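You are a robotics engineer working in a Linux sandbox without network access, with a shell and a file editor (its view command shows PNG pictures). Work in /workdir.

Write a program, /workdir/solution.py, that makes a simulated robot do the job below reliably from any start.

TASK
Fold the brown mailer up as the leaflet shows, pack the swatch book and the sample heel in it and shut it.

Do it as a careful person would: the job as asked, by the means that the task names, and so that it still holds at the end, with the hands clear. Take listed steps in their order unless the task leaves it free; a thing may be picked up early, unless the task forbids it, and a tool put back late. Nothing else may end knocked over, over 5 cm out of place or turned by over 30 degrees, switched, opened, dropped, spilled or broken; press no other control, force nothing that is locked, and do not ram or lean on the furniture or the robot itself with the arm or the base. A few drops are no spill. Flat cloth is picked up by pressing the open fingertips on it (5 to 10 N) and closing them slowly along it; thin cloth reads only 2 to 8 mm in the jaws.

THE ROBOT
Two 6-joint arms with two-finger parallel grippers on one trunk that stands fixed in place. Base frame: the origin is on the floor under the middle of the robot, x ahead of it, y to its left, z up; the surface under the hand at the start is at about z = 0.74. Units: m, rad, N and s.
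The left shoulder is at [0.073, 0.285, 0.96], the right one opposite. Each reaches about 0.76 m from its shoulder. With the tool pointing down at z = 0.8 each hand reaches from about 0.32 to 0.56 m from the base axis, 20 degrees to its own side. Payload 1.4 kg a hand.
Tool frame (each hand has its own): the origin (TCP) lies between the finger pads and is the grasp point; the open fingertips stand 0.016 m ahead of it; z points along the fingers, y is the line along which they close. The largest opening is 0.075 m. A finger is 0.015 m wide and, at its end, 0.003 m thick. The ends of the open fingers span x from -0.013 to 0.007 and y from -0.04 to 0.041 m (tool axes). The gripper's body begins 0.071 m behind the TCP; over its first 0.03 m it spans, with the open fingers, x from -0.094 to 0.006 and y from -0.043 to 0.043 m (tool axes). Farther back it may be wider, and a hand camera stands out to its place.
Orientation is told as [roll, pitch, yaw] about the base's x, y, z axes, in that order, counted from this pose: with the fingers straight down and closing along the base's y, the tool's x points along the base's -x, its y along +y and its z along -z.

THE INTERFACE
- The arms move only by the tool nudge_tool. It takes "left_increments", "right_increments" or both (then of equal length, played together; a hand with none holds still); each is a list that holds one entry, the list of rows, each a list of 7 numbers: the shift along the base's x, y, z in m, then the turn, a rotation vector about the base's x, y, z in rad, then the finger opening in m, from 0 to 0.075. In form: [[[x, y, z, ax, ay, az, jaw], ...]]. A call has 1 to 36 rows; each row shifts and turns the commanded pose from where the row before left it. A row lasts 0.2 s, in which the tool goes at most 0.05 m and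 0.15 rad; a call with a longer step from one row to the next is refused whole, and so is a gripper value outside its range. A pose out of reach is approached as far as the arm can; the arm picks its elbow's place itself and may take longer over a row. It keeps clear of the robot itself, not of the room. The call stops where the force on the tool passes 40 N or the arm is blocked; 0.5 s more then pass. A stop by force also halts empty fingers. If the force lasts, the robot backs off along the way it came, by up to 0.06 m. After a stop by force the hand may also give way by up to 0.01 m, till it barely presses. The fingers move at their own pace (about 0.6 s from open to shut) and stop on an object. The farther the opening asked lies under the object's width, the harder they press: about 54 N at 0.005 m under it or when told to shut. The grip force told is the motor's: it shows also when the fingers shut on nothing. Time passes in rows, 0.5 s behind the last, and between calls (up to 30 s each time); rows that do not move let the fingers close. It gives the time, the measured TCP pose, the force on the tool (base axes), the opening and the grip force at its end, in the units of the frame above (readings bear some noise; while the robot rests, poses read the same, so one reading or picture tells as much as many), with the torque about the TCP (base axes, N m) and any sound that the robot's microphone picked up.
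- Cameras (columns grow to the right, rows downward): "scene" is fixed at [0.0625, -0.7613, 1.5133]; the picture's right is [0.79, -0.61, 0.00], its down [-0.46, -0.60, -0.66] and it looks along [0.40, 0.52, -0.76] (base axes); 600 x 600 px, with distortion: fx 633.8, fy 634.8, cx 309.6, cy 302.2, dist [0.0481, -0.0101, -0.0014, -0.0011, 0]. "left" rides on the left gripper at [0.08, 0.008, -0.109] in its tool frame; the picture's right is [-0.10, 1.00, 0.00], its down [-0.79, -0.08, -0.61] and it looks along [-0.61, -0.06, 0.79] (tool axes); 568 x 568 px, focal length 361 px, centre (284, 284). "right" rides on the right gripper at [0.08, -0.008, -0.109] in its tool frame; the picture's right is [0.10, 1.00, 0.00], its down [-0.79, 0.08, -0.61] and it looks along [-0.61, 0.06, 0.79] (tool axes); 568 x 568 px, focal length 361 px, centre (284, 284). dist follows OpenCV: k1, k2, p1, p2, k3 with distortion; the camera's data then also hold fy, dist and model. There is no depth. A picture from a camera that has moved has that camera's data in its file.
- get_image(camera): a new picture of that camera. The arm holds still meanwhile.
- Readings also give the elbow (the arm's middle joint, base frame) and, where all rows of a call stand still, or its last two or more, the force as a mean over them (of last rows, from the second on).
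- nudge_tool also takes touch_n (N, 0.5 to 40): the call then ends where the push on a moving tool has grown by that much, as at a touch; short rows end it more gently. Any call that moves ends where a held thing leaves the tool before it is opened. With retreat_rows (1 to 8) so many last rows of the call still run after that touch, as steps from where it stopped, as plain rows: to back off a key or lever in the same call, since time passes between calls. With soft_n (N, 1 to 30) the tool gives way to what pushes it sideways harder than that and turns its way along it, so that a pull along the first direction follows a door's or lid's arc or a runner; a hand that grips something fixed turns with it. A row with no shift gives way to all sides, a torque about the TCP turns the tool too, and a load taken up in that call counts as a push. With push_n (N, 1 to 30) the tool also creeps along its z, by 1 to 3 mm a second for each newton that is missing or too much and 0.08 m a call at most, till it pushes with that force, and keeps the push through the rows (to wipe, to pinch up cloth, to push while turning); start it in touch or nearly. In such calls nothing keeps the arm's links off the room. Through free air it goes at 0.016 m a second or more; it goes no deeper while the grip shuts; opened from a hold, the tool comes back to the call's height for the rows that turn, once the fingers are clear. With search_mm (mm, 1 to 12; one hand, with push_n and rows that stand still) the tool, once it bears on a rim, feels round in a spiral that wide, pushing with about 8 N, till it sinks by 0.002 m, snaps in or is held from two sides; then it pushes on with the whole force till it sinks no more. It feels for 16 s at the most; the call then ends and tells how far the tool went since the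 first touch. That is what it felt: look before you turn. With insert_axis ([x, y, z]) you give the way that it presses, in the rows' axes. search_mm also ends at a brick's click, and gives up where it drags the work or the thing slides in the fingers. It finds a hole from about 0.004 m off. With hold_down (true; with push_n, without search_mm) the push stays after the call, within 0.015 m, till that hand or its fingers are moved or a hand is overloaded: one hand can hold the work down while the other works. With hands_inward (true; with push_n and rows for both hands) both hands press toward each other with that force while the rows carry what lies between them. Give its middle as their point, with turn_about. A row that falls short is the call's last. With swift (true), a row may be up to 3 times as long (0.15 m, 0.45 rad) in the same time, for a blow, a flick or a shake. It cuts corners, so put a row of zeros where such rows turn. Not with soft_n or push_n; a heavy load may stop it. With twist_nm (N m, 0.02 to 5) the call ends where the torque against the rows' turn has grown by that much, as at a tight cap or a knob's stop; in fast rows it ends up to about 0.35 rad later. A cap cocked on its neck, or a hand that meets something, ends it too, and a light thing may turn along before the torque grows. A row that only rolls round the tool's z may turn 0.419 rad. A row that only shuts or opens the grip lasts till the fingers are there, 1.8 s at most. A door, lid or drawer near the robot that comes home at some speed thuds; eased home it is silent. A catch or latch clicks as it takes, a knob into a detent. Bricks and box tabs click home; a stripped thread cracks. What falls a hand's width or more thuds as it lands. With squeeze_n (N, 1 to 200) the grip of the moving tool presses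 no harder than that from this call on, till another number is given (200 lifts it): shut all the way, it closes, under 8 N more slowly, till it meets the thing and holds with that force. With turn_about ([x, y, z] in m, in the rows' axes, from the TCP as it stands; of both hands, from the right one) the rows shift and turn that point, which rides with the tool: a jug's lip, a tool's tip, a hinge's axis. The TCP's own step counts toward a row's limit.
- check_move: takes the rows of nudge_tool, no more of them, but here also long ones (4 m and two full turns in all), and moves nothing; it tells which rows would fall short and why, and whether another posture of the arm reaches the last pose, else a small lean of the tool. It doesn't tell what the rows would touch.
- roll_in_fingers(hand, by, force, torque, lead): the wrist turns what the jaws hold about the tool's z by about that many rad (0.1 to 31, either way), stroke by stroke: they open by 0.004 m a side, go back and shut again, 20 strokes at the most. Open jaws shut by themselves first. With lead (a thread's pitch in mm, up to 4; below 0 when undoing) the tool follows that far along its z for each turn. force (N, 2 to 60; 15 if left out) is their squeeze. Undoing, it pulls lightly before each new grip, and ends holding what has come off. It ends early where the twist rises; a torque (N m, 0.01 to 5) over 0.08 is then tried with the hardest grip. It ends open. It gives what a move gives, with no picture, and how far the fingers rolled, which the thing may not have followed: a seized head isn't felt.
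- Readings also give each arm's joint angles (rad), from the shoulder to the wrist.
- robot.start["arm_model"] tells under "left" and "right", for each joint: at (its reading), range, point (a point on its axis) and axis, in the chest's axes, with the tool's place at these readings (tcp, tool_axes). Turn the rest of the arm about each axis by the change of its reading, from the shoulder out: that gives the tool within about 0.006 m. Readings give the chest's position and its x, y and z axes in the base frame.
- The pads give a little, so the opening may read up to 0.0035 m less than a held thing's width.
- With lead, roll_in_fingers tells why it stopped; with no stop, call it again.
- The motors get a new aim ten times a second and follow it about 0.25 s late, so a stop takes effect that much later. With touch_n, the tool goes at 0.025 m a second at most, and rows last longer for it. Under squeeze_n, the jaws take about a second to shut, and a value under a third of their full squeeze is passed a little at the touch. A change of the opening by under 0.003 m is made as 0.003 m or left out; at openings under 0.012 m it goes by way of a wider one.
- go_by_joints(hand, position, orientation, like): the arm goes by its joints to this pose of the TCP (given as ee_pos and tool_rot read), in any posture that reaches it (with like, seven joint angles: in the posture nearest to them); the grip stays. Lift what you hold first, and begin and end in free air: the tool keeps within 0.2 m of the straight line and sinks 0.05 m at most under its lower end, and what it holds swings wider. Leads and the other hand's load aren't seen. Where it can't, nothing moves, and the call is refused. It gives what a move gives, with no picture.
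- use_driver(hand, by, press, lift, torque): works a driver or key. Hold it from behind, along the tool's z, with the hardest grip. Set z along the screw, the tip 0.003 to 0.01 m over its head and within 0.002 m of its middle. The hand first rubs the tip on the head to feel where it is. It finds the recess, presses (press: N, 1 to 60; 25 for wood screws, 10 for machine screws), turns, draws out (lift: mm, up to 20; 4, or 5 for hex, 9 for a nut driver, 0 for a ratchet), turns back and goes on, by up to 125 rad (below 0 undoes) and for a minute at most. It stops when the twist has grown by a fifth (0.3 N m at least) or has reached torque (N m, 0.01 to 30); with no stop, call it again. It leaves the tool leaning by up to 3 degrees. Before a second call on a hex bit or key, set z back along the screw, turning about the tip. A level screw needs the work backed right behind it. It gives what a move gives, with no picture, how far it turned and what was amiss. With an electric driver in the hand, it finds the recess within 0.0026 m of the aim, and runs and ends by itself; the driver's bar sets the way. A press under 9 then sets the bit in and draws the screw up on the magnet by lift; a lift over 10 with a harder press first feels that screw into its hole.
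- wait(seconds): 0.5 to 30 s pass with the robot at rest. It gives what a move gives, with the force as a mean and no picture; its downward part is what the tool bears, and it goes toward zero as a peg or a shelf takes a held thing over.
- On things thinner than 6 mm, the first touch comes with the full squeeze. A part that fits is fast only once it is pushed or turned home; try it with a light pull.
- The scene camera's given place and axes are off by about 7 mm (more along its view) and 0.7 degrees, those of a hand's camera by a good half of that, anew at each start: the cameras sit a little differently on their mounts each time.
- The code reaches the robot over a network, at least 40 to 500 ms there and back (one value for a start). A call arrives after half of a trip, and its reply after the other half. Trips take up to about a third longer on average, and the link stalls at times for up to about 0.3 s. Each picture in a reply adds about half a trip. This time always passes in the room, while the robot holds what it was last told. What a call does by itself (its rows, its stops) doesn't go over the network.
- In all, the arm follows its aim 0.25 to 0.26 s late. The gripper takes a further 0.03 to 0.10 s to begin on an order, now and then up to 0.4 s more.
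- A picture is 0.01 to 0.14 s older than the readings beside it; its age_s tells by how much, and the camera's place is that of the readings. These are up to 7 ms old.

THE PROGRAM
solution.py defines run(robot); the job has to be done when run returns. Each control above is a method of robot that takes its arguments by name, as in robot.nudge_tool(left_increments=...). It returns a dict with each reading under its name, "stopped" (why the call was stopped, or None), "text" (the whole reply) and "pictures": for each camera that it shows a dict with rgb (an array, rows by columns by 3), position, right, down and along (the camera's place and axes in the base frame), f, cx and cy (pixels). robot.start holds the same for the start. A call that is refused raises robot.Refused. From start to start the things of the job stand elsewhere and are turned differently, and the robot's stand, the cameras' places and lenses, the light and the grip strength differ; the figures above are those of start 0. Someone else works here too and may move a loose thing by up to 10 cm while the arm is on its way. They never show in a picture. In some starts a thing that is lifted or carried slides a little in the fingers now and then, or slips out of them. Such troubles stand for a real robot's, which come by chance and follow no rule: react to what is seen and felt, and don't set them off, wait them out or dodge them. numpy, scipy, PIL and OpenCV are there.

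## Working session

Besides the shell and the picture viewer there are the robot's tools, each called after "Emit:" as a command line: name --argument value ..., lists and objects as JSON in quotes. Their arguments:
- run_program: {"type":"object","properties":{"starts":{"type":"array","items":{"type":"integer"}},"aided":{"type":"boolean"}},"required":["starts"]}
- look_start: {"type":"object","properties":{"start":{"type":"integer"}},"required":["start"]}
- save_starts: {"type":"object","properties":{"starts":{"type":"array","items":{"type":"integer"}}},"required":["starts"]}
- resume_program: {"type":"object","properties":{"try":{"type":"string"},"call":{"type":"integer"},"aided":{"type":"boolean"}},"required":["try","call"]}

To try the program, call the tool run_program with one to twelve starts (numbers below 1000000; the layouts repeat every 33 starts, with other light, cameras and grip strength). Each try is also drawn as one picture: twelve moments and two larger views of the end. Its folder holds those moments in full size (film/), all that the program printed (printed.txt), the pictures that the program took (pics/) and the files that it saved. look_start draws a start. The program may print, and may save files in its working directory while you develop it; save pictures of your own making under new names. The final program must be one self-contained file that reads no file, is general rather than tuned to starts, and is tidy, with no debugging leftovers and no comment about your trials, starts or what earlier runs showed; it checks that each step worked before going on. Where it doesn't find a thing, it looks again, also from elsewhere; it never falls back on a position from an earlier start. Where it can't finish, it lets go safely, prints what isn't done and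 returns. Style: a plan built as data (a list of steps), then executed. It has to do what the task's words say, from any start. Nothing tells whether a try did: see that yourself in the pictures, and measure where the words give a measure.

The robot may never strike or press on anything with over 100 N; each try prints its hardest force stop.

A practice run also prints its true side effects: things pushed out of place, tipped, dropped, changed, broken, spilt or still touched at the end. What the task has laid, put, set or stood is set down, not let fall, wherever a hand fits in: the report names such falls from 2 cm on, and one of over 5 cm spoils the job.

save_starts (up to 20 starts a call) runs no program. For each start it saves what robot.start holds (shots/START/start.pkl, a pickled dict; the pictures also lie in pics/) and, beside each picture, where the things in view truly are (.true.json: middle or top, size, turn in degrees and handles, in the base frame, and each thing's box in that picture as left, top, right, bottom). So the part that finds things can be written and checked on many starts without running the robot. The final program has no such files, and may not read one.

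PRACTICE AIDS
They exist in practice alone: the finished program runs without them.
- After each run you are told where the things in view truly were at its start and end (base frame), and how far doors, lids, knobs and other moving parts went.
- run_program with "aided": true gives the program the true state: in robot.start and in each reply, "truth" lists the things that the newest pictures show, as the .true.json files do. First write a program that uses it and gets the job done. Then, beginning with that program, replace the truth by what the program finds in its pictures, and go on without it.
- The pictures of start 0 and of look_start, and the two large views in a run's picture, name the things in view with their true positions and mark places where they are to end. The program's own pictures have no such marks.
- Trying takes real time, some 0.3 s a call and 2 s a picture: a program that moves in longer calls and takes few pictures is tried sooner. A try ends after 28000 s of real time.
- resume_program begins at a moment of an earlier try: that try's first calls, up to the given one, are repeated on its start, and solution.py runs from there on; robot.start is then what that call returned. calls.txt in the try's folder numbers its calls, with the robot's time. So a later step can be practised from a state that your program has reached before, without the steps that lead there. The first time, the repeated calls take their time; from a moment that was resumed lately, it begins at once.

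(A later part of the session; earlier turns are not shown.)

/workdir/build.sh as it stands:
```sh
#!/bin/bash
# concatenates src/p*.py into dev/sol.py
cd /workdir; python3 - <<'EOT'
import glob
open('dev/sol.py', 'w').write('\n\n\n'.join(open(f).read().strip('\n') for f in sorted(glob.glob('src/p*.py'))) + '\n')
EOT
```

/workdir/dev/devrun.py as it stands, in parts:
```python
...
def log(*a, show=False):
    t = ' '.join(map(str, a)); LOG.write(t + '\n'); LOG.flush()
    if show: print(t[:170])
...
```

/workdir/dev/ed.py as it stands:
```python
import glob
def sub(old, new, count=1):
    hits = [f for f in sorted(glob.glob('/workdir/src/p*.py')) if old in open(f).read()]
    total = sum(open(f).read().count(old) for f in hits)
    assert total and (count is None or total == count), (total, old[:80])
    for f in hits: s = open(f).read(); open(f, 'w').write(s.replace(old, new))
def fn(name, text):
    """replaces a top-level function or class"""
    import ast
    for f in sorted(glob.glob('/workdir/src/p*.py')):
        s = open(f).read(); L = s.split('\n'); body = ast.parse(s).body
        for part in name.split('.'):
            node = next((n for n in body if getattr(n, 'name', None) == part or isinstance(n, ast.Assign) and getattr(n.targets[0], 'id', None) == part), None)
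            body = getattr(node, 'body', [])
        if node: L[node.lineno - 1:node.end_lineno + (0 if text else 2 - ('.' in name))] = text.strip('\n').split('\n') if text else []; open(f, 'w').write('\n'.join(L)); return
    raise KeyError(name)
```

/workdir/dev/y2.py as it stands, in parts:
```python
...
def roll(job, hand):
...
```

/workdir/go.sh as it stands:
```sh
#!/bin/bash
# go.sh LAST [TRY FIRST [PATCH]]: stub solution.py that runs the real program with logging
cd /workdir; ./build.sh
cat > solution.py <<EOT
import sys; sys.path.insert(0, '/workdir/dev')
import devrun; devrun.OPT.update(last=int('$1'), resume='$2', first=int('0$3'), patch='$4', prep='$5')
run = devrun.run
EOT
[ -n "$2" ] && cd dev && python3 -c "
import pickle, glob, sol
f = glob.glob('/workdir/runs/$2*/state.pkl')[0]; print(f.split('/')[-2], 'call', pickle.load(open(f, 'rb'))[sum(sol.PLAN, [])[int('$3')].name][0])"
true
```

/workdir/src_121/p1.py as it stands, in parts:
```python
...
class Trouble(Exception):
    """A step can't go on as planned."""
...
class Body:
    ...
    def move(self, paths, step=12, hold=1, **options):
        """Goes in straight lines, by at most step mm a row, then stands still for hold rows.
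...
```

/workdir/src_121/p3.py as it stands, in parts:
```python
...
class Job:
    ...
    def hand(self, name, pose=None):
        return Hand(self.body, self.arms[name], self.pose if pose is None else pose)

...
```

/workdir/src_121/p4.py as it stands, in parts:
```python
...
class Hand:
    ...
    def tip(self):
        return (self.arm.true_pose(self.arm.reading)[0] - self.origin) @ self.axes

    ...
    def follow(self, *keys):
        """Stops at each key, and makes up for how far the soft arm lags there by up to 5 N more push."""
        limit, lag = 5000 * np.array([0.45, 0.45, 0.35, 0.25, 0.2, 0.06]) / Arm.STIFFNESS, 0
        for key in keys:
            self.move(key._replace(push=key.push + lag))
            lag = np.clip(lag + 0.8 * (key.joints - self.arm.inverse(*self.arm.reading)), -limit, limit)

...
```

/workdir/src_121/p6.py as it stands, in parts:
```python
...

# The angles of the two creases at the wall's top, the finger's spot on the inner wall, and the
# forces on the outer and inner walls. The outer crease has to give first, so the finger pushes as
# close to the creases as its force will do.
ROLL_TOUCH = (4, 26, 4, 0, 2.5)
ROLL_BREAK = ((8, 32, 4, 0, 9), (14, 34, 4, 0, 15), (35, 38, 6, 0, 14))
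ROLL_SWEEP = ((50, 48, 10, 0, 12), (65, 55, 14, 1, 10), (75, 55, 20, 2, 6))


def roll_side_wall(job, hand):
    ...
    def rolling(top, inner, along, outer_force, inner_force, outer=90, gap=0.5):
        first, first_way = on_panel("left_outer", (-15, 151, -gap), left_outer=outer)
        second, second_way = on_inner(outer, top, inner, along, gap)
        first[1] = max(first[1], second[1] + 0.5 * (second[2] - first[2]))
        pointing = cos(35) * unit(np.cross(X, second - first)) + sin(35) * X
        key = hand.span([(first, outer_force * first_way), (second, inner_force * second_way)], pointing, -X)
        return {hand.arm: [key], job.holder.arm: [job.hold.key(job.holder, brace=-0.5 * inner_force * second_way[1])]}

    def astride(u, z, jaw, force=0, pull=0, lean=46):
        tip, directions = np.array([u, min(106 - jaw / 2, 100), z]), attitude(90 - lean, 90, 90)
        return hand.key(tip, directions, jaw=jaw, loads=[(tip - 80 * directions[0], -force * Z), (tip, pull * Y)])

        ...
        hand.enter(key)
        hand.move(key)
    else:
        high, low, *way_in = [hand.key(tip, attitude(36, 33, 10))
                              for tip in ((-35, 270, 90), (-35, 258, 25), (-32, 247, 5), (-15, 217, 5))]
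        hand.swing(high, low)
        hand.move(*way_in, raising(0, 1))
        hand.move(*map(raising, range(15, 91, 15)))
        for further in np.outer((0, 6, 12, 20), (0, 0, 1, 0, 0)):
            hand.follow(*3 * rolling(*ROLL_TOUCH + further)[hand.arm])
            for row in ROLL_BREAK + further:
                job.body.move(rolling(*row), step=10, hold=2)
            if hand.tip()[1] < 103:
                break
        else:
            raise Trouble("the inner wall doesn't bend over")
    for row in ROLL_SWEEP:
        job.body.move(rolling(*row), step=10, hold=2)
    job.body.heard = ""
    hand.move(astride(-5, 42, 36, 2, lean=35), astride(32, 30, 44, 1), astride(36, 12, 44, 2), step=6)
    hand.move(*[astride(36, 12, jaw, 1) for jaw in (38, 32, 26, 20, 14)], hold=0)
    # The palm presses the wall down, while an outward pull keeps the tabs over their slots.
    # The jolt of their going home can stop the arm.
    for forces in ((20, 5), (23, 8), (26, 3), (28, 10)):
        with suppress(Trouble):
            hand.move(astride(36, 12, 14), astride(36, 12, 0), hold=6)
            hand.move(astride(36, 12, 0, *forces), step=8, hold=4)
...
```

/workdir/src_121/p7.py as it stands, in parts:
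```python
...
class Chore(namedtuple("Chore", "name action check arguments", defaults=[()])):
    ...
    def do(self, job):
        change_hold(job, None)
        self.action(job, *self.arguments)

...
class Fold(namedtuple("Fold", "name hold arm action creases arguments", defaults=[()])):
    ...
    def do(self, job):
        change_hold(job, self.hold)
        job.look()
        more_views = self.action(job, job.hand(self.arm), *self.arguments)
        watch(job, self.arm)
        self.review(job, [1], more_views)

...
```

```bash
cd /workdir; python3 - <<'EOT'
import sys; sys.path.insert(0,'dev')
from ed import *
sub('''# The angles of the two creases at the wall's top, the finger's spot on the inner wall, and the
# forces on the outer and inner walls. The outer crease has to give first, so the finger pushes as
# close to the creases as its force will do.
ROLL_TOUCH = (4, 26, 4, 0, 2.5)
ROLL_BREAK = ((8, 32, 4, 0, 9), (14, 34, 4, 0, 15), (35, 38, 6, 0, 14))
ROLL_SWEEP = ((50, 48, 10, 0, 12), (65, 55, 14, 1, 10), (75, 55, 20, 2, 6))
''', '''# The angles of the two creases at the wall's top, the finger's spot on the inner wall, and the
# forces on the outer and inner walls.
ROLL_SWEEP = ((48, 50, 12, 0, 12), (65, 55, 14, 1, 10), (75, 55, 20, 2, 6))
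''')
sub('''        for further in np.outer((0, 6, 12, 20), (0, 0, 1, 0, 0)):
            hand.follow(*3 * rolling(*ROLL_TOUCH + further)[hand.arm])
            for row in ROLL_BREAK + further:
                job.body.move(rolling(*row), step=10, hold=2)
            if hand.tip()[1] < 103:
                break
        else:
            raise Trouble("the inner wall doesn't bend over")
    for row in ROLL_SWEEP:
        job.body.move(rolling(*row), step=10, hold=2)
''', '''        break_top_crease()
    roll(*ROLL_SWEEP)
''')
sub('''    def astride(u, z, jaw, force=0, pull=0, lean=46):''', '''    def roll(*rows):
        for row in rows:
            job.body.move(rolling(*row), step=10, hold=2)

    def break_top_crease():
        """The outer of the two creases gives first if the finger pushes as close to them as will do."""
        for along in (7, 13, 19):
            hand.move(*rolling(4, 26, along + 10, 0, 1, outer=82)[hand.arm], hold=0)
            hand.follow(*3 * rolling(4, 26, along, 0, 2.5)[hand.arm])
            roll((8, 32, along, 0, 9), (14, 34, along, 0, 15))
            if hand.tip()[1] < 105:
                return roll((35, 38, along + 2, 0, 14))
        raise Trouble("the inner wall doesn't bend over")

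    def astride(u, z, jaw, force=0, pull=0, lean=46):''')
EOT
cat > ro.sh <<'EOT'
#!/bin/bash
# ro.sh PREFIX: ROLL lines of the y2 patch (top/inner@mid tip w,z) from the last touch key on
for f in runs/$1*/log.txt; do n=${f#*start}; grep "^ROLL" $f | sed -E 's/@[-0-9]+,[-0-9]+;/@/g; s/ (8[5-9]|9[01])\// /g' | awk -v n=${n%/*} -v a=${2:-7} -v b=${3:-12} '{s=n; for(i=a;i<=NF&&i<=b;i++) s=s" "$i; print s, NF}'; done
EOT
chmod +x ro.sh; ./go.sh 19 121_start109 19 y2
```

```text
121_start109 call 384
```

```bash
cd /workdir; ./go.sh 19 "" "" y2; cd dev; timeout 500 python3 dry.py 5 16 16 | tail -9 | cut -c1-200
```

```text
16 roll the left side wall over
    roll 1289  ARMS=19
    roll 1289  ARMS=15
    roll_side_wall 1318  l body:fearL=2 l arm:front=7 ARMS=15
    roll_side_wall 1319  l body:fearL=2 l arm:front=7 l arm:fearL=8 ARMS=16
    roll_side_wall 1324  l body:fearL=2 l arm:front=7 l arm:fearL=8
    roll_side_wall 1325  l body:fearL=2 l arm:front=7 l arm:fearL=8
    roll_side_wall 1326  l body:fearL=2 l arm:front=7 l arm:fearL=8
    roll_side_wall 1330  l body:fearL=2
```

Emit:
run_program --starts '[106,109,21,31,7,151,200,201]' --aided true

```text
start 106: the program ran to its end; ended at 924 s after 407 calls; force stops 1, the hardest at 50 N; side effects: mailer front is still touched; picture: runs/122_start106/film.png
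truly, at the start (base frame, m): brown mailer middle [0.437, -0.184, 0.741], turned -98.0 degrees; swatch book middle [0.385, 0.15, 0.748], turned 1.0 degrees; brown mailer inside top [0.441, -0.185, 0.743], turned -98.0 degrees; sample heel middle [0.413, -0.53, 0.748], turned -20.0 degrees; brown mailer left front ear middle [0.361, -0.044, 0.741], turned to -0.0 degrees (shut 90.0, open 0.0); brown mailer front wall middle [0.342, -0.171, 0.741], turned to 0.0 degrees (shut 90.0, open 0.0); brown mailer left outer wall middle [0.455, -0.05, 0.741], turned to 0.0 degrees (shut 90.0, open 0.0); brown mailer left wall top middle [0.46, -0.016, 0.741], turned to 0.0 degrees (shut 90.0, open 0.0); brown mailer left inner wall middle [0.464, 0.018, 0.741], turned to 0.0 degrees (shut 90.0, open 0.0); brown mailer left back ear middle [0.548, -0.07, 0.741], turned to 0.0 degrees (shut 90.0, open 0.0); brown mailer right inner wall middle [0.409, -0.386, 0.741], turned to 0.0 degrees (shut 90.0, open 0.0); brown mailer right front ear middle [0.326, -0.299, 0.741], turned to -0.0 degrees (shut 90.0, open 0.0); brown mailer right wall top middle [0.414, -0.352, 0.741], turned to 0.0 degrees (shut 90.0, open 0.0); brown mailer back wall middle [0.531, -0.197, 0.741], turned to -0.0 degrees (shut 90.0, open 0.0); brown mailer right outer wall middle [0.418, -0.318, 0.741], turned to 0.0 degrees (shut 90.0, open 0.0); brown mailer left lid wing middle [0.641, -0.096, 0.741], turned to 0.0 degrees (shut 90.0, open 0.0)
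truly, at the end (base frame, m): brown mailer middle [0.47, 0.008, 0.742], turned -88.0 degrees; swatch book middle [0.425, 0.36, 0.748], turned 21.0 degrees; brown mailer inside top [0.474, 0.008, 0.743], turned -88.0 degrees; sample heel middle [0.413, -0.53, 0.748], turned -20.0 degrees; brown mailer front wall middle [0.406, 0.005, 0.773], turned to 89.4 degrees (shut 90.0, open 0.0); brown mailer left inner wall middle [0.466, 0.104, 0.773], turned to 85.8 degrees (shut 90.0, open 0.0); brown mailer left outer wall middle [0.466, 0.111, 0.774], turned to 89.6 degrees (shut 90.0, open 0.0); brown mailer left wall top middle [0.466, 0.108, 0.805], turned to 93.5 degrees (shut 90.0, open 0.0); brown mailer left back ear middle [0.501, 0.109, 0.773], turned to 89.6 degrees (shut 90.0, open 0.0); brown mailer back wall middle [0.534, 0.01, 0.774], turned to 89.3 degrees (shut 90.0, open 0.0); brown mailer right front ear middle [0.439, -0.094, 0.772], turned to 89.6 degrees (shut 90.0, open 0.0); brown mailer left lid wing middle [0.531, 0.126, 0.869], turned to 0.6 degrees (shut 90.0, open 0.0); brown mailer right inner wall middle [0.474, -0.089, 0.774], turned to 87.6 degrees (shut 90.0, open 0.0); brown mailer lid middle [0.536, 0.011, 0.868], turned to -1.1 degrees (shut 90.0, open 0.0); brown mailer right wall top middle [0.474, -0.092, 0.805], turned to 91.8 degrees (shut 90.0, open 0.0); brown mailer right outer wall middle [0.474, -0.096, 0.774], turned to 89.6 degrees (shut 90.0, open 0.0)
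truly, parts that move: brown mailer left front ear turns from 90 (shut) to 0 (open) degrees: -0 at the start, -5.3 to 161.8 on the way, 89.5 at the end; brown mailer front wall turns from 90 (shut) to 0 (open) degrees: 0 at the start, 0 to 137.3 on the way, 89.4 at the end; brown mailer left outer wall turns from 90 (shut) to 0 (open) degrees: 0 at the start, 0 to 90.6 on the way, 89.6 at the end; brown mailer left wall top turns from 90 (shut) to 0 (open) degrees: 0 at the start, 0 to 97.9 on the way, 93.5 at the end; brown mailer left inner wall turns from 90 (shut) to 0 (open) degrees: 0 at the start, 0 to 109.8 on the way, 85.8 at the end; brown mailer left back ear turns from 90 (shut) to 0 (open) degrees: 0 at the start, -27.8 to 147 on the way, 89.6 at the end; brown mailer right inner wall turns from 90 (shut) to 0 (open) degrees: 0 at the start, 0 to 108.7 on the way, 87.6 at the end; brown mailer right front ear turns from 90 (shut) to 0 (open) degrees: -0 at the start, -5.3 to 155.3 on the way, 89.6 at the end
  MISS 4 pry the right lid wing up
  STOP stopped in row 3 (left hand): the held thing left the tool; the commanded pose is now the measured one
  STOP stopped in row 2 (left hand): the force on the tool passed its limit at 50 N (the readings are from after the stop); the commanded pose is now the measured one
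END #407 back=89 front=89 lbe=90 lfe=90 li=86 lo=90 lt=94 rbe=90 rfe=90 ri=88 ro=90 rt=92 rw=-9

start 109: the program ran to its end; ended at 798 s after 407 calls; force stops 0; side effects: mailer front is still touched; picture: runs/122_start109/film.png
truly, at the start (base frame, m): brown mailer middle [0.451, -0.124, 0.741], turned -53.0 degrees; swatch book middle [0.407, 0.247, 0.748], turned -86.0 degrees; brown mailer inside top [0.455, -0.122, 0.743], turned -53.0 degrees; sample heel middle [0.388, -0.466, 0.748], turned -10.0 degrees; brown mailer left inner wall middle [0.33, 0.04, 0.741], turned to 0.0 degrees (shut 90.0, open 0.0); brown mailer left wall top middle [0.35, 0.012, 0.741], turned to 0.0 degrees (shut 90.0, open 0.0); brown mailer left outer wall middle [0.371, -0.016, 0.741], turned to 0.0 degrees (shut 90.0, open 0.0); brown mailer left front ear middle [0.299, -0.077, 0.741], turned to -0.0 degrees (shut 90.0, open 0.0); brown mailer front wall middle [0.375, -0.181, 0.741], turned to 0.0 degrees (shut 90.0, open 0.0); brown mailer right front ear middle [0.453, -0.284, 0.741], turned to -0.0 degrees (shut 90.0, open 0.0); brown mailer left back ear middle [0.45, 0.035, 0.741], turned to 0.0 degrees (shut 90.0, open 0.0); brown mailer right outer wall middle [0.532, -0.232, 0.741], turned to 0.0 degrees (shut 90.0, open 0.0); brown mailer right wall top middle [0.553, -0.26, 0.741], turned to 0.0 degrees (shut 90.0, open 0.0); brown mailer right inner wall middle [0.573, -0.288, 0.741], turned to 0.0 degrees (shut 90.0, open 0.0); brown mailer left lid wing middle [0.535, 0.082, 0.741], turned to 0.0 degrees (shut 90.0, open 0.0); brown mailer back wall middle [0.528, -0.067, 0.741], turned to -0.0 degrees (shut 90.0, open 0.0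)
truly, at the end (base frame, m): brown mailer middle [0.471, -0.003, 0.742], turned -89.0 degrees; swatch book middle [0.438, 0.394, 0.748], turned 19.0 degrees; brown mailer inside top [0.475, -0.003, 0.743], turned -89.0 degrees; brown mailer front wall middle [0.407, -0.004, 0.773], turned to 90.1 degrees (shut 90.0, open 0.0); brown mailer left inner wall middle [0.469, 0.094, 0.773], turned to 87.8 degrees (shut 90.0, open 0.0); brown mailer left outer wall middle [0.469, 0.101, 0.773], turned to 89.6 degrees (shut 90.0, open 0.0); brown mailer left wall top middle [0.469, 0.098, 0.804], turned to 91.6 degrees (shut 90.0, open 0.0); brown mailer left back ear middle [0.505, 0.098, 0.772], turned to 89.6 degrees (shut 90.0, open 0.0); brown mailer back wall middle [0.535, -0.001, 0.773], turned to 89.4 degrees (shut 90.0, open 0.0); brown mailer right front ear middle [0.438, -0.103, 0.772], turned to 89.6 degrees (shut 90.0, open 0.0); brown mailer left lid wing middle [0.536, 0.114, 0.868], turned to 0.0 degrees (shut 90.0, open 0.0); brown mailer lid middle [0.538, -0.001, 0.867], turned to -1.2 degrees (shut 90.0, open 0.0); brown mailer right inner wall middle [0.473, -0.099, 0.773], turned to 87.6 degrees (shut 90.0, open 0.0); brown mailer right wall top middle [0.473, -0.103, 0.804], turned to 91.7 degrees (shut 90.0, open 0.0); brown mailer right outer wall middle [0.473, -0.106, 0.773], turned to 89.6 degrees (shut 90.0, open 0.0); brown mailer right back ear middle [0.508, -0.102, 0.772], turned to 89.6 degrees (shut 90.0, open 0.0)
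truly, parts that move: brown mailer left inner wall turns from 90 (shut) to 0 (open) degrees: 0 at the start, 0 to 97.5 on the way, 87.8 at the end; brown mailer left wall top turns from 90 (shut) to 0 (open) degrees: 0 at the start, 0 to 98.4 on the way, 91.6 at the end; brown mailer left outer wall turns from 90 (shut) to 0 (open) degrees: 0 at the start, 0 to 90.5 on the way, 89.6 at the end; brown mailer left front ear turns from 90 (shut) to 0 (open) degrees: -0 at the start, -3.1 to 158.2 on the way, 89.6 at the end; brown mailer front wall turns from 90 (shut) to 0 (open) degrees: 0 at the start, 0 to 136.1 on the way, 90.1 at the end; brown mailer right front ear turns from 90 (shut) to 0 (open) degrees: -0 at the start, -3.1 to 159.8 on the way, 89.6 at the end; brown mailer left back ear turns from 90 (shut) to 0 (open) degrees: 0 at the start, -68.4 to 151.8 on the way, 89.6 at the end; brown mailer right outer wall turns from 90 (shut) to 0 (open) degrees: 0 at the start, 0 to 90.4 on the way, 89.6 at the end
  STOP stopped in row 5 (left hand): the held thing left the tool; the commanded pose is now the measured one
  STOP stopped in row 5 (right hand): the held thing left the tool; the commanded pose is now the measured one
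END #407 back=89 front=90 lbe=90 lfe=90 li=88 lo=90 lt=92 rbe=90 rfe=90 ri=88 ro=90 rt=92 rw=-7

start 21: the program ran to its end; ended at 832 s after 419 calls; force stops 0; side effects: mailer front is still touched; picture: runs/122_start21/film.png
truly, at the start (base frame, m): brown mailer middle [0.474, -0.17, 0.741], turned -1.0 degrees; swatch book middle [0.416, 0.236, 0.748], turned 35.0 degrees; brown mailer inside top [0.474, -0.166, 0.743], turned -1.0 degrees; sample heel middle [0.412, -0.467, 0.748], turned -31.0 degrees; brown mailer left lid wing middle [0.362, 0.023, 0.741], turned to 0.0 degrees (shut 90.0, open 0.0); brown mailer left back ear middle [0.347, -0.073, 0.741], turned to 0.0 degrees (shut 90.0, open 0.0); brown mailer left inner wall middle [0.27, -0.166, 0.741], turned to 0.0 degrees (shut 90.0, open 0.0); brown mailer lid middle [0.478, 0.019, 0.741], turned to 0.0 degrees (shut 90.0, open 0.0); brown mailer left wall top middle [0.304, -0.167, 0.741], turned to 0.0 degrees (shut 90.0, open 0.0); brown mailer tuck flap middle [0.479, 0.11, 0.741], turned to -0.0 degrees (shut 90.0, open 0.0); brown mailer left outer wall middle [0.339, -0.167, 0.741], turned to -0.0 degrees (shut 90.0, open 0.0); brown mailer back wall middle [0.476, -0.074, 0.741], turned to -0.0 degrees (shut 90.0, open 0.0); brown mailer left front ear middle [0.344, -0.262, 0.741], turned to -0.0 degrees (shut 90.0, open 0.0); brown mailer right lid wing middle [0.593, 0.018, 0.741], turned to 0.0 degrees (shut 90.0, open 0.0); brown mailer right back ear middle [0.604, -0.078, 0.741], turned to 0.0 degrees (shut 90.0, open 0.0); brown mailer front wall middle [0.472, -0.265, 0.741], turned to 0.0 degrees (shut 90.0, open 0.0)
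truly, at the end (base frame, m): brown mailer middle [0.471, 0.005, 0.742], turned -88.0 degrees; brown mailer inside top [0.475, 0.005, 0.743], turned -88.0 degrees; sample heel middle [0.412, -0.467, 0.748], turned -31.0 degrees; brown mailer front wall middle [0.406, 0.003, 0.773], turned to 88.8 degrees (shut 90.0, open 0.0); brown mailer left inner wall middle [0.468, 0.101, 0.773], turned to 87.7 degrees (shut 90.0, open 0.0); brown mailer left outer wall middle [0.467, 0.108, 0.773], turned to 89.6 degrees (shut 90.0, open 0.0); brown mailer left wall top middle [0.467, 0.105, 0.805], turned to 91.6 degrees (shut 90.0, open 0.0); brown mailer left back ear middle [0.503, 0.106, 0.772], turned to 89.6 degrees (shut 90.0, open 0.0); brown mailer back wall middle [0.535, 0.007, 0.773], turned to 89.2 degrees (shut 90.0, open 0.0); brown mailer right front ear middle [0.438, -0.097, 0.772], turned to 89.6 degrees (shut 90.0, open 0.0); brown mailer left lid wing middle [0.534, 0.122, 0.868], turned to 0.1 degrees (shut 90.0, open 0.0); brown mailer right inner wall middle [0.474, -0.092, 0.774], turned to 88.7 degrees (shut 90.0, open 0.0); brown mailer lid middle [0.537, 0.007, 0.867], turned to -0.9 degrees (shut 90.0, open 0.0); brown mailer right wall top middle [0.474, -0.096, 0.805], turned to 90.7 degrees (shut 90.0, open 0.0); brown mailer right outer wall middle [0.474, -0.099, 0.773], turned to 89.6 degrees (shut 90.0, open 0.0); brown mailer right back ear middle [0.509, -0.094, 0.772], turned to 89.6 degrees (shut 90.0, open 0.0)
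truly, parts that move: brown mailer left lid wing turns from 90 (shut) to 0 (open) degrees: 0 at the start, 0 to 0.2 on the way, 0.1 at the end; brown mailer left back ear turns from 90 (shut) to 0 (open) degrees: 0 at the start, -69 to 148 on the way, 89.6 at the end; brown mailer left inner wall turns from 90 (shut) to 0 (open) degrees: 0 at the start, 0 to 109 on the way, 87.7 at the end; brown mailer lid turns from 90 (shut) to 0 (open) degrees: 0 at the start, -9.9 to 6.5 on the way, -0.9 at the end; brown mailer left wall top turns from 90 (shut) to 0 (open) degrees: 0 at the start, 0 to 99.2 on the way, 91.6 at the end; brown mailer tuck flap turns from 90 (shut) to 0 (open) degrees: -0 at the start, -0 to 9.3 on the way, 0.3 at the end; brown mailer left outer wall turns from 90 (shut) to 0 (open) degrees: -0 at the start, -0.1 to 90.4 on the way, 89.6 at the end; brown mailer back wall turns from 90 (shut) to 0 (open) degrees: -0 at the start, -0.3 to 159.3 on the way, 89.2 at the end
  STOP stopped in row 5 (right hand): the held thing left the tool; the commanded pose is now the measured one
  STOP stopped in row 4 (right hand): the held thing left the tool; the commanded pose is now the measured one
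  STOP stopped in row 3 (right hand): the held thing left the tool; the commanded pose is now the measured one
  STOP stopped in row 5 (right hand): the held thing left the tool; the commanded pose is now the measured one
  STOP stopped in row 1 (right hand): the held thing left the tool; the commanded pose is now the measured one
END #419 back=89 front=89 lbe=90 lfe=90 li=88 lo=90 lt=92 rbe=90 rfe=90 ri=89 ro=90 rt=91 rw=-5

start 31: the program ran to its end; ended at 744 s after 387 calls; force stops 0; side effects: mailer front is still touched; picture: runs/122_start31/film.png
truly, at the start (base frame, m): brown mailer middle [0.447, -0.149, 0.741], turned -121.0 degrees; swatch book middle [0.454, 0.182, 0.748], turned 172.0 degrees; brown mailer inside top [0.451, -0.151, 0.743], turned -121.0 degrees; sample heel middle [0.445, -0.501, 0.748], turned -12.0 degrees; brown mailer right front ear middle [0.301, -0.211, 0.741], turned to -0.0 degrees (shut 90.0, open 0.0); brown mailer right wall top middle [0.36, -0.295, 0.741], turned to 0.0 degrees (shut 90.0, open 0.0); brown mailer right outer wall middle [0.378, -0.265, 0.741], turned to 0.0 degrees (shut 90.0, open 0.0); brown mailer right inner wall middle [0.343, -0.324, 0.741], turned to 0.0 degrees (shut 90.0, open 0.0); brown mailer front wall middle [0.365, -0.1, 0.741], turned to 0.0 degrees (shut 90.0, open 0.0); brown mailer right back ear middle [0.463, -0.307, 0.741], turned to 0.0 degrees (shut 90.0, open 0.0); brown mailer back wall middle [0.529, -0.198, 0.741], turned to -0.0 degrees (shut 90.0, open 0.0); brown mailer right lid wing middle [0.552, -0.345, 0.741], turned to 0.0 degrees (shut 90.0, open 0.0); brown mailer left front ear middle [0.432, 0.01, 0.741], turned to -0.0 degrees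 (shut 90.0, open 0.0); brown mailer left outer wall middle [0.516, -0.033, 0.741], turned to 0.0 degrees (shut 90.0, open 0.0); brown mailer lid middle [0.61, -0.245, 0.741], turned to 0.0 degrees (shut 90.0, open 0.0); brown mailer left back ear middle [0.594, -0.086, 0.741], turned to 0.0 degrees (shut 90.0, open 0.0)
truly, at the end (base frame, m): brown mailer middle [0.474, 0.001, 0.742], turned -88.0 degrees; swatch book middle [0.433, 0.357, 0.748], turned -160.0 degrees; brown mailer inside top [0.478, 0.001, 0.743], turned -88.0 degrees; sample heel middle [0.445, -0.501, 0.748], turned -12.0 degrees; brown mailer front wall middle [0.41, -0.001, 0.773], turned to 88.8 degrees (shut 90.0, open 0.0); brown mailer left inner wall middle [0.471, 0.098, 0.773], turned to 88.6 degrees (shut 90.0, open 0.0); brown mailer left outer wall middle [0.471, 0.105, 0.773], turned to 89.6 degrees (shut 90.0, open 0.0); brown mailer left wall top middle [0.471, 0.101, 0.805], turned to 90.7 degrees (shut 90.0, open 0.0); brown mailer left back ear middle [0.507, 0.102, 0.772], turned to 89.6 degrees (shut 90.0, open 0.0); brown mailer back wall middle [0.539, 0.003, 0.773], turned to 89.2 degrees (shut 90.0, open 0.0); brown mailer right front ear middle [0.441, -0.1, 0.772], turned to 89.6 degrees (shut 90.0, open 0.0); brown mailer left lid wing middle [0.537, 0.119, 0.868], turned to 0.6 degrees (shut 90.0, open 0.0); brown mailer right inner wall middle [0.477, -0.095, 0.773], turned to 87.8 degrees (shut 90.0, open 0.0); brown mailer lid middle [0.541, 0.003, 0.867], turned to -0.8 degrees (shut 90.0, open 0.0); brown mailer right wall top middle [0.477, -0.099, 0.805], turned to 91.6 degrees (shut 90.0, open 0.0); brown mailer right outer wall middle [0.477, -0.102,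 0.773], turned to 89.6 degrees (shut 90.0, open 0.0)
truly, parts that move: brown mailer right front ear turns from 90 (shut) to 0 (open) degrees: -0 at the start, -4.6 to 159.3 on the way, 89.6 at the end; brown mailer right wall top turns from 90 (shut) to 0 (open) degrees: 0 at the start, 0 to 99.8 on the way, 91.6 at the end; brown mailer right outer wall turns from 90 (shut) to 0 (open) degrees: 0 at the start, 0 to 90.6 on the way, 89.6 at the end; brown mailer right inner wall turns from 90 (shut) to 0 (open) degrees: 0 at the start, 0 to 108.9 on the way, 87.8 at the end; brown mailer front wall turns from 90 (shut) to 0 (open) degrees: 0 at the start, 0 to 137 on the way, 88.8 at the end; brown mailer right back ear turns from 90 (shut) to 0 (open) degrees: 0 at the start, -33.2 to 148.4 on the way, 89.6 at the end; brown mailer back wall turns from 90 (shut) to 0 (open) degrees: -0 at the start, -0.3 to 149.3 on the way, 89.2 at the end; brown mailer right lid wing turns from 90 (shut) to 0 (open) degrees: 0 at the start, -31.1 to 48.8 on the way, -6.7 at the end
  STOP stopped in row 1 (left hand): the held thing left the tool; the commanded pose is now the measured one
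END #387 back=89 flap=4 front=89 lbe=90 lfe=90 li=89 lo=90 lt=91 rbe=90 rfe=90 ri=88 ro=90 rt=92 rw=-7

start 7: the program ran to its end; ended at 824 s after 396 calls; force stops 0; side effects: mailer front is still touched; picture: runs/122_start7/film.png
truly, at the start (base frame, m): brown mailer middle [0.437, -0.184, 0.741], turned -98.0 degrees; swatch book middle [0.385, 0.15, 0.748], turned 1.0 degrees; brown mailer inside top [0.441, -0.185, 0.743], turned -98.0 degrees; sample heel middle [0.412, -0.53, 0.748], turned -20.0 degrees; brown mailer left front ear middle [0.361, -0.044, 0.741], turned to -0.0 degrees (shut 90.0, open 0.0); brown mailer front wall middle [0.342, -0.171, 0.741], turned to 0.0 degrees (shut 90.0, open 0.0); brown mailer left outer wall middle [0.455, -0.051, 0.741], turned to 0.0 degrees (shut 90.0, open 0.0); brown mailer left wall top middle [0.46, -0.016, 0.741], turned to 0.0 degrees (shut 90.0, open 0.0); brown mailer left inner wall middle [0.464, 0.018, 0.741], turned to 0.0 degrees (shut 90.0, open 0.0); brown mailer right front ear middle [0.326, -0.299, 0.741], turned to -0.0 degrees (shut 90.0, open 0.0); brown mailer left back ear middle [0.547, -0.07, 0.741], turned to 0.0 degrees (shut 90.0, open 0.0); brown mailer right inner wall middle [0.409, -0.387, 0.741], turned to 0.0 degrees (shut 90.0, open 0.0); brown mailer back wall middle [0.531, -0.197, 0.741], turned to -0.0 degrees (shut 90.0, open 0.0); brown mailer right outer wall middle [0.418, -0.318, 0.741], turned to 0.0 degrees (shut 90.0, open 0.0); brown mailer right wall top middle [0.413, -0.353, 0.741], turned to 0.0 degrees (shut 90.0, open 0.0); brown mailer right back ear middle [0.512, -0.325, 0.741], turned to 0.0 degrees (shut 90.0, open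 0.0)
truly, at the end (base frame, m): brown mailer middle [0.467, 0.008, 0.742], turned -88.0 degrees; swatch book middle [0.365, 0.362, 0.748], turned 21.0 degrees; brown mailer inside top [0.471, 0.008, 0.743], turned -88.0 degrees; sample heel middle [0.412, -0.53, 0.748], turned -20.0 degrees; brown mailer front wall middle [0.402, 0.006, 0.773], turned to 89.4 degrees (shut 90.0, open 0.0); brown mailer left inner wall middle [0.463, 0.105, 0.773], turned to 88.2 degrees (shut 90.0, open 0.0); brown mailer left outer wall middle [0.463, 0.112, 0.773], turned to 89.6 degrees (shut 90.0, open 0.0); brown mailer left wall top middle [0.463, 0.108, 0.804], turned to 91.2 degrees (shut 90.0, open 0.0); brown mailer left back ear middle [0.498, 0.11, 0.772], turned to 89.6 degrees (shut 90.0, open 0.0); brown mailer back wall middle [0.531, 0.011, 0.773], turned to 89.3 degrees (shut 90.0, open 0.0); brown mailer right front ear middle [0.435, -0.093, 0.772], turned to 89.6 degrees (shut 90.0, open 0.0); brown mailer left lid wing middle [0.529, 0.126, 0.868], turned to 0.1 degrees (shut 90.0, open 0.0); brown mailer right inner wall middle [0.471, -0.088, 0.773], turned to 86.9 degrees (shut 90.0, open 0.0); brown mailer lid middle [0.533, 0.011, 0.867], turned to -1.0 degrees (shut 90.0, open 0.0); brown mailer right wall top middle [0.471, -0.092, 0.804], turned to 92.4 degrees (shut 90.0, open 0.0); brown mailer right outer wall middle [0.471, -0.095, 0.773], turned to 89.6 degrees (shut 90.0, open 0.0)
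truly, parts that move: brown mailer left front ear turns from 90 (shut) to 0 (open) degrees: -0 at the start, -4.5 to 158.2 on the way, 89.5 at the end; brown mailer front wall turns from 90 (shut) to 0 (open) degrees: 0 at the start, 0 to 136.9 on the way, 89.4 at the end; brown mailer left outer wall turns from 90 (shut) to 0 (open) degrees: 0 at the start, 0 to 90.5 on the way, 89.6 at the end; brown mailer left wall top turns from 90 (shut) to 0 (open) degrees: 0 at the start, 0 to 91.2 on the way, 91.2 at the end; brown mailer left inner wall turns from 90 (shut) to 0 (open) degrees: 0 at the start, 0 to 109.4 on the way, 88.2 at the end; brown mailer right front ear turns from 90 (shut) to 0 (open) degrees: -0 at the start, -4.5 to 160.9 on the way, 89.6 at the end; brown mailer left back ear turns from 90 (shut) to 0 (open) degrees: 0 at the start, -23.3 to 144.2 on the way, 89.6 at the end; brown mailer right inner wall turns from 90 (shut) to 0 (open) degrees: 0 at the start, 0 to 108.9 on the way, 86.9 at the end
  MISS 4 pry the right lid wing up
END #396 back=89 front=89 lbe=90 lfe=90 li=88 lo=90 lt=91 rbe=90 rfe=90 ri=87 ro=90 rt=92 rw=-8

start 151: the program ran to its end; ended at 919 s after 398 calls; force stops 0; side effects: mailer front is still touched; picture: runs/122_start151/film.png
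truly, at the start (base frame, m): brown mailer middle [0.401, -0.176, 0.741], turned -75.0 degrees; swatch book middle [0.409, 0.17, 0.748], turned 119.0 degrees; brown mailer inside top [0.404, -0.175, 0.743], turned -75.0 degrees; sample heel middle [0.443, -0.542, 0.748], turned 12.0 degrees; brown mailer left front ear middle [0.276, -0.076, 0.741], turned to -0.0 degrees (shut 90.0, open 0.0); brown mailer left inner wall middle [0.348, 0.021, 0.741], turned to 0.0 degrees (shut 90.0, open 0.0); brown mailer left wall top middle [0.357, -0.012, 0.741], turned to 0.0 degrees (shut 90.0, open 0.0); brown mailer left outer wall middle [0.366, -0.045, 0.741], turned to 0.0 degrees (shut 90.0, open 0.0); brown mailer left back ear middle [0.458, -0.027, 0.741], turned to 0.0 degrees (shut 90.0, open 0.0); brown mailer front wall middle [0.309, -0.2, 0.741], turned to 0.0 degrees (shut 90.0, open 0.0); brown mailer back wall middle [0.493, -0.151, 0.741], turned to -0.0 degrees (shut 90.0, open 0.0); brown mailer left lid wing middle [0.555, -0.015, 0.741], turned to 0.0 degrees (shut 90.0, open 0.0); brown mailer right front ear middle [0.343, -0.324, 0.741], turned to -0.0 degrees (shut 90.0, open 0.0); brown mailer right inner wall middle [0.454, -0.373, 0.741], turned to 0.0 degrees (shut 90.0, open 0.0); brown mailer lid middle [0.584, -0.127, 0.741], turned to 0.0 degrees (shut 90.0, open 0.0); brown mailer right wall top middle [0.445, -0.34, 0.741], turned to 0.0 degrees (shut 90.0, open 0.0)
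truly, at the end (base frame, m): brown mailer middle [0.476, 0.006, 0.742], turned -89.0 degrees; brown mailer inside top [0.479, 0.006, 0.743], turned -89.0 degrees; brown mailer front wall middle [0.412, 0.005, 0.773], turned to 90.3 degrees (shut 90.0, open 0.0); brown mailer left inner wall middle [0.473, 0.103, 0.773], turned to 88.0 degrees (shut 90.0, open 0.0); brown mailer left outer wall middle [0.473, 0.11, 0.773], turned to 89.6 degrees (shut 90.0, open 0.0); brown mailer left wall top middle [0.473, 0.106, 0.804], turned to 91.4 degrees (shut 90.0, open 0.0); brown mailer left back ear middle [0.509, 0.107, 0.772], turned to 89.6 degrees (shut 90.0, open 0.0); brown mailer back wall middle [0.54, 0.008, 0.773], turned to 89.3 degrees (shut 90.0, open 0.0); brown mailer right front ear middle [0.443, -0.095, 0.772], turned to 89.6 degrees (shut 90.0, open 0.0); brown mailer left lid wing middle [0.539, 0.124, 0.868], turned to 0.1 degrees (shut 90.0, open 0.0); brown mailer right inner wall middle [0.478, -0.09, 0.773], turned to 88.0 degrees (shut 90.0, open 0.0); brown mailer lid middle [0.542, 0.008, 0.867], turned to -0.9 degrees (shut 90.0, open 0.0); brown mailer right wall top middle [0.478, -0.094, 0.804], turned to 91.4 degrees (shut 90.0, open 0.0); brown mailer right outer wall middle [0.478, -0.097, 0.773], turned to 89.6 degrees (shut 90.0, open 0.0); brown mailer right back ear middle [0.514, -0.093, 0.772], turned to 89.6 degrees (shut 90.0, open 0.0); brown mailer right lid wing middle [0.548, -0.107, 0.868], turned to -7.2 degrees (shut 90.0, open 0.0)
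truly, parts that move: brown mailer left front ear turns from 90 (shut) to 0 (open) degrees: -0 at the start, -3.8 to 159.9 on the way, 89.5 at the end; brown mailer left inner wall turns from 90 (shut) to 0 (open) degrees: 0 at the start, 0 to 108.4 on the way, 88 at the end; brown mailer left wall top turns from 90 (shut) to 0 (open) degrees: 0 at the start, 0 to 99.1 on the way, 91.4 at the end; brown mailer left outer wall turns from 90 (shut) to 0 (open) degrees: 0 at the start, -0.1 to 90.5 on the way, 89.6 at the end; brown mailer left back ear turns from 90 (shut) to 0 (open) degrees: 0 at the start, -43.3 to 144.1 on the way, 89.6 at the end; brown mailer front wall turns from 90 (shut) to 0 (open) degrees: 0 at the start, 0 to 136.5 on the way, 90.3 at the end; brown mailer back wall turns from 90 (shut) to 0 (open) degrees: -0 at the start, -0.9 to 151.9 on the way, 89.3 at the end; brown mailer left lid wing turns from 90 (shut) to 0 (open) degrees: 0 at the start, 0 to 0.1 on the way, 0.1 at the end
  MISS 4 pry the right lid wing up
  STOP stopped in row 5 (right hand): the held thing left the tool; the commanded pose is now the measured one
END #398 back=89 front=90 lbe=90 lfe=90 li=88 lo=90 lt=91 rbe=90 rfe=90 ri=88 ro=90 rt=91 rw=-7

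start 200: the program ran to its end; ended at 913 s after 423 calls; force stops 0; side effects: mailer front is still touched; picture: runs/122_start200/film.png
truly, at the start (base frame, m): brown mailer middle [0.347, -0.077, 0.741], turned -68.0 degrees; swatch book middle [0.409, 0.19, 0.748], turned -15.0 degrees; brown mailer inside top [0.351, -0.076, 0.743], turned -68.0 degrees; sample heel middle [0.323, -0.499, 0.748], turned 23.0 degrees; brown mailer left outer wall middle [0.296, 0.048, 0.741], turned to 0.0 degrees (shut 90.0, open 0.0); brown mailer left wall top middle [0.283, 0.08, 0.741], turned to 0.0 degrees (shut 90.0, open 0.0); brown mailer left front ear middle [0.211, 0.006, 0.741], turned to -0.0 degrees (shut 90.0, open 0.0); brown mailer left inner wall middle [0.27, 0.111, 0.741], turned to 0.0 degrees (shut 90.0, open 0.0); brown mailer left back ear middle [0.385, 0.077, 0.741], turned to 0.0 degrees (shut 90.0, open 0.0); brown mailer front wall middle [0.259, -0.114, 0.741], turned to 0.0 degrees (shut 90.0, open 0.0); brown mailer right front ear middle [0.309, -0.232, 0.741], turned to -0.0 degrees (shut 90.0, open 0.0); brown mailer back wall middle [0.436, -0.041, 0.741], turned to -0.0 degrees (shut 90.0, open 0.0); brown mailer right outer wall middle [0.398, -0.202, 0.741], turned to 0.0 degrees (shut 90.0, open 0.0); brown mailer right wall top middle [0.412, -0.235, 0.741], turned to 0.0 degrees (shut 90.0, open 0.0); brown mailer right inner wall middle [0.425, -0.266, 0.741], turned to 0.0 degrees (shut 90.0, open 0.0); brown mailer left lid wing middle [0.48, 0.102, 0.741], turned to 0.0 degrees (shut 90.0, open 0.0)
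truly, at the end (base frame, m): brown mailer middle [0.46, 0.0, 0.742], turned -89.0 degrees; brown mailer inside top [0.464, 0.0, 0.743], turned -89.0 degrees; sample heel middle [0.323, -0.499, 0.748], turned 23.0 degrees; brown mailer front wall middle [0.396, -0.002, 0.773], turned to 89.8 degrees (shut 90.0, open 0.0); brown mailer left inner wall middle [0.458, 0.096, 0.773], turned to 88.7 degrees (shut 90.0, open 0.0); brown mailer left outer wall middle [0.458, 0.103, 0.773], turned to 89.6 degrees (shut 90.0, open 0.0); brown mailer left wall top middle [0.458, 0.1, 0.804], turned to 90.7 degrees (shut 90.0, open 0.0); brown mailer left back ear middle [0.494, 0.1, 0.772], turned to 89.6 degrees (shut 90.0, open 0.0); brown mailer back wall middle [0.525, 0.001, 0.773], turned to 89.2 degrees (shut 90.0, open 0.0); brown mailer right front ear middle [0.427, -0.101, 0.772], turned to 89.6 degrees (shut 90.0, open 0.0); brown mailer left lid wing middle [0.525, 0.116, 0.868], turned to -1.1 degrees (shut 90.0, open 0.0); brown mailer lid middle [0.527, 0.001, 0.867], turned to -1.1 degrees (shut 90.0, open 0.0); brown mailer right inner wall middle [0.462, -0.097, 0.773], turned to 86.7 degrees (shut 90.0, open 0.0); brown mailer right wall top middle [0.462, -0.101, 0.804], turned to 92.6 degrees (shut 90.0, open 0.0); brown mailer right outer wall middle [0.462, -0.104, 0.773], turned to 89.6 degrees (shut 90.0, open 0.0); brown mailer right back ear middle [0.498, -0.1, 0.772], turned to 89.6 degrees (shut 90.0, open 0.0)
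truly, parts that move: brown mailer left outer wall turns from 90 (shut) to 0 (open) degrees: 0 at the start, 0 to 90.4 on the way, 89.6 at the end; brown mailer left wall top turns from 90 (shut) to 0 (open) degrees: 0 at the start, 0 to 98.3 on the way, 90.7 at the end; brown mailer left front ear turns from 90 (shut) to 0 (open) degrees: -0 at the start, -2.6 to 153.2 on the way, 89.5 at the end; brown mailer left inner wall turns from 90 (shut) to 0 (open) degrees: 0 at the start, 0 to 108.3 on the way, 88.7 at the end; brown mailer left back ear turns from 90 (shut) to 0 (open) degrees: 0 at the start, -68.3 to 145.4 on the way, 89.6 at the end; brown mailer front wall turns from 90 (shut) to 0 (open) degrees: 0 at the start, 0 to 135.8 on the way, 89.8 at the end; brown mailer right front ear turns from 90 (shut) to 0 (open) degrees: -0 at the start, -2.6 to 164.2 on the way, 89.6 at the end; brown mailer back wall turns from 90 (shut) to 0 (open) degrees: -0 at the start, -0.5 to 159.1 on the way, 89.2 at the end
  MISS 4 pry the right lid wing up
  STOP stopped in row 4 (right hand): the held thing left the tool; the commanded pose is now the measured one
END #423 back=89 front=90 lbe=90 lfe=90 li=89 lo=90 lt=91 rbe=90 rfe=90 ri=87 ro=90 rt=93 rw=-6

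start 201: the program ran to its end; ended at 786 s after 376 calls; force stops 0; side effects: mailer front is still touched; picture: runs/122_start201/film.png
truly, at the start (base frame, m): brown mailer middle [0.474, -0.089, 0.741], turned -140.0 degrees; swatch book middle [0.393, 0.251, 0.748], turned 42.0 degrees; brown mailer inside top [0.476, -0.092, 0.743], turned -140.0 degrees; sample heel middle [0.45, -0.433, 0.748], turned -14.0 degrees; brown mailer right wall top middle [0.343, -0.198, 0.741], turned to 0.0 degrees (shut 90.0, open 0.0); brown mailer right inner wall middle [0.317, -0.22, 0.741], turned to 0.0 degrees (shut 90.0, open 0.0); brown mailer right outer wall middle [0.37, -0.176, 0.741], turned to 0.0 degrees (shut 90.0, open 0.0); brown mailer front wall middle [0.413, -0.016, 0.741], turned to 0.0 degrees (shut 90.0, open 0.0); brown mailer right front ear middle [0.315, -0.1, 0.741], turned to -0.0 degrees (shut 90.0, open 0.0); brown mailer right back ear middle [0.436, -0.244, 0.741], turned to 0.0 degrees (shut 90.0, open 0.0); brown mailer left front ear middle [0.512, 0.065, 0.741], turned to -0.0 degrees (shut 90.0, open 0.0); brown mailer back wall middle [0.535, -0.163, 0.741], turned to -0.0 degrees (shut 90.0, open 0.0); brown mailer right lid wing middle [0.507, -0.31, 0.741], turned to 0.0 degrees (shut 90.0, open 0.0); brown mailer left outer wall middle [0.577, -0.003, 0.741], turned to 0.0 degrees (shut 90.0, open 0.0); brown mailer lid middle [0.595, -0.235, 0.741], turned to 0.0 degrees (shut 90.0, open 0.0); brown mailer left wall top middle [0.604, 0.02, 0.741], turned to 0.0 degrees (shut 90.0, open 0.0)
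truly, at the end (base frame, m): brown mailer middle [0.47, 0.006, 0.742], turned -87.0 degrees; swatch book middle [0.427, 0.399, 0.748], turned 21.0 degrees; brown mailer inside top [0.474, 0.006, 0.743], turned -87.0 degrees; sample heel middle [0.45, -0.433, 0.748], turned -14.0 degrees; brown mailer front wall middle [0.406, 0.003, 0.773], turned to 89.7 degrees (shut 90.0, open 0.0); brown mailer left inner wall middle [0.465, 0.102, 0.773], turned to 88.0 degrees (shut 90.0, open 0.0); brown mailer left outer wall middle [0.465, 0.109, 0.773], turned to 89.6 degrees (shut 90.0, open 0.0); brown mailer left wall top middle [0.465, 0.106, 0.804], turned to 91.3 degrees (shut 90.0, open 0.0); brown mailer left back ear middle [0.501, 0.108, 0.772], turned to 89.6 degrees (shut 90.0, open 0.0); brown mailer back wall middle [0.534, 0.009, 0.773], turned to 89.3 degrees (shut 90.0, open 0.0); brown mailer right front ear middle [0.439, -0.096, 0.772], turned to 89.6 degrees (shut 90.0, open 0.0); brown mailer left lid wing middle [0.531, 0.124, 0.868], turned to 0.6 degrees (shut 90.0, open 0.0); brown mailer right inner wall middle [0.474, -0.09, 0.773], turned to 88.4 degrees (shut 90.0, open 0.0); brown mailer lid middle [0.536, 0.009, 0.867], turned to -1.0 degrees (shut 90.0, open 0.0); brown mailer right wall top middle [0.474, -0.094, 0.804], turned to 90.9 degrees (shut 90.0, open 0.0); brown mailer right outer wall middle [0.474, -0.097, 0.773], turned to 89.6 degrees (shut 90.0, open 0.0)
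truly, parts that move: brown mailer right wall top turns from 90 (shut) to 0 (open) degrees: 0 at the start, 0 to 98.6 on the way, 90.9 at the end; brown mailer right inner wall turns from 90 (shut) to 0 (open) degrees: 0 at the start, 0 to 108.9 on the way, 88.4 at the end; brown mailer right outer wall turns from 90 (shut) to 0 (open) degrees: 0 at the start, 0 to 90.4 on the way, 89.6 at the end; brown mailer front wall turns from 90 (shut) to 0 (open) degrees: 0 at the start, 0 to 136.5 on the way, 89.7 at the end; brown mailer right front ear turns from 90 (shut) to 0 (open) degrees: -0 at the start, -3.9 to 155.7 on the way, 89.6 at the end; brown mailer right back ear turns from 90 (shut) to 0 (open) degrees: 0 at the start, -64.2 to 152.6 on the way, 89.6 at the end; brown mailer left front ear turns from 90 (shut) to 0 (open) degrees: -0 at the start, -3.9 to 157.5 on the way, 89.5 at the end; brown mailer back wall turns from 90 (shut) to 0 (open) degrees: -0 at the start, -0.3 to 157.9 on the way, 89.3 at the end
  STOP stopped in row 5 (right hand): the held thing left the tool; the commanded pose is now the measured one
END #376 back=89 front=90 lbe=90 lfe=90 li=88 lo=90 lt=91 rbe=90 rfe=90 ri=88 ro=90 rt=91 rw=-7
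```

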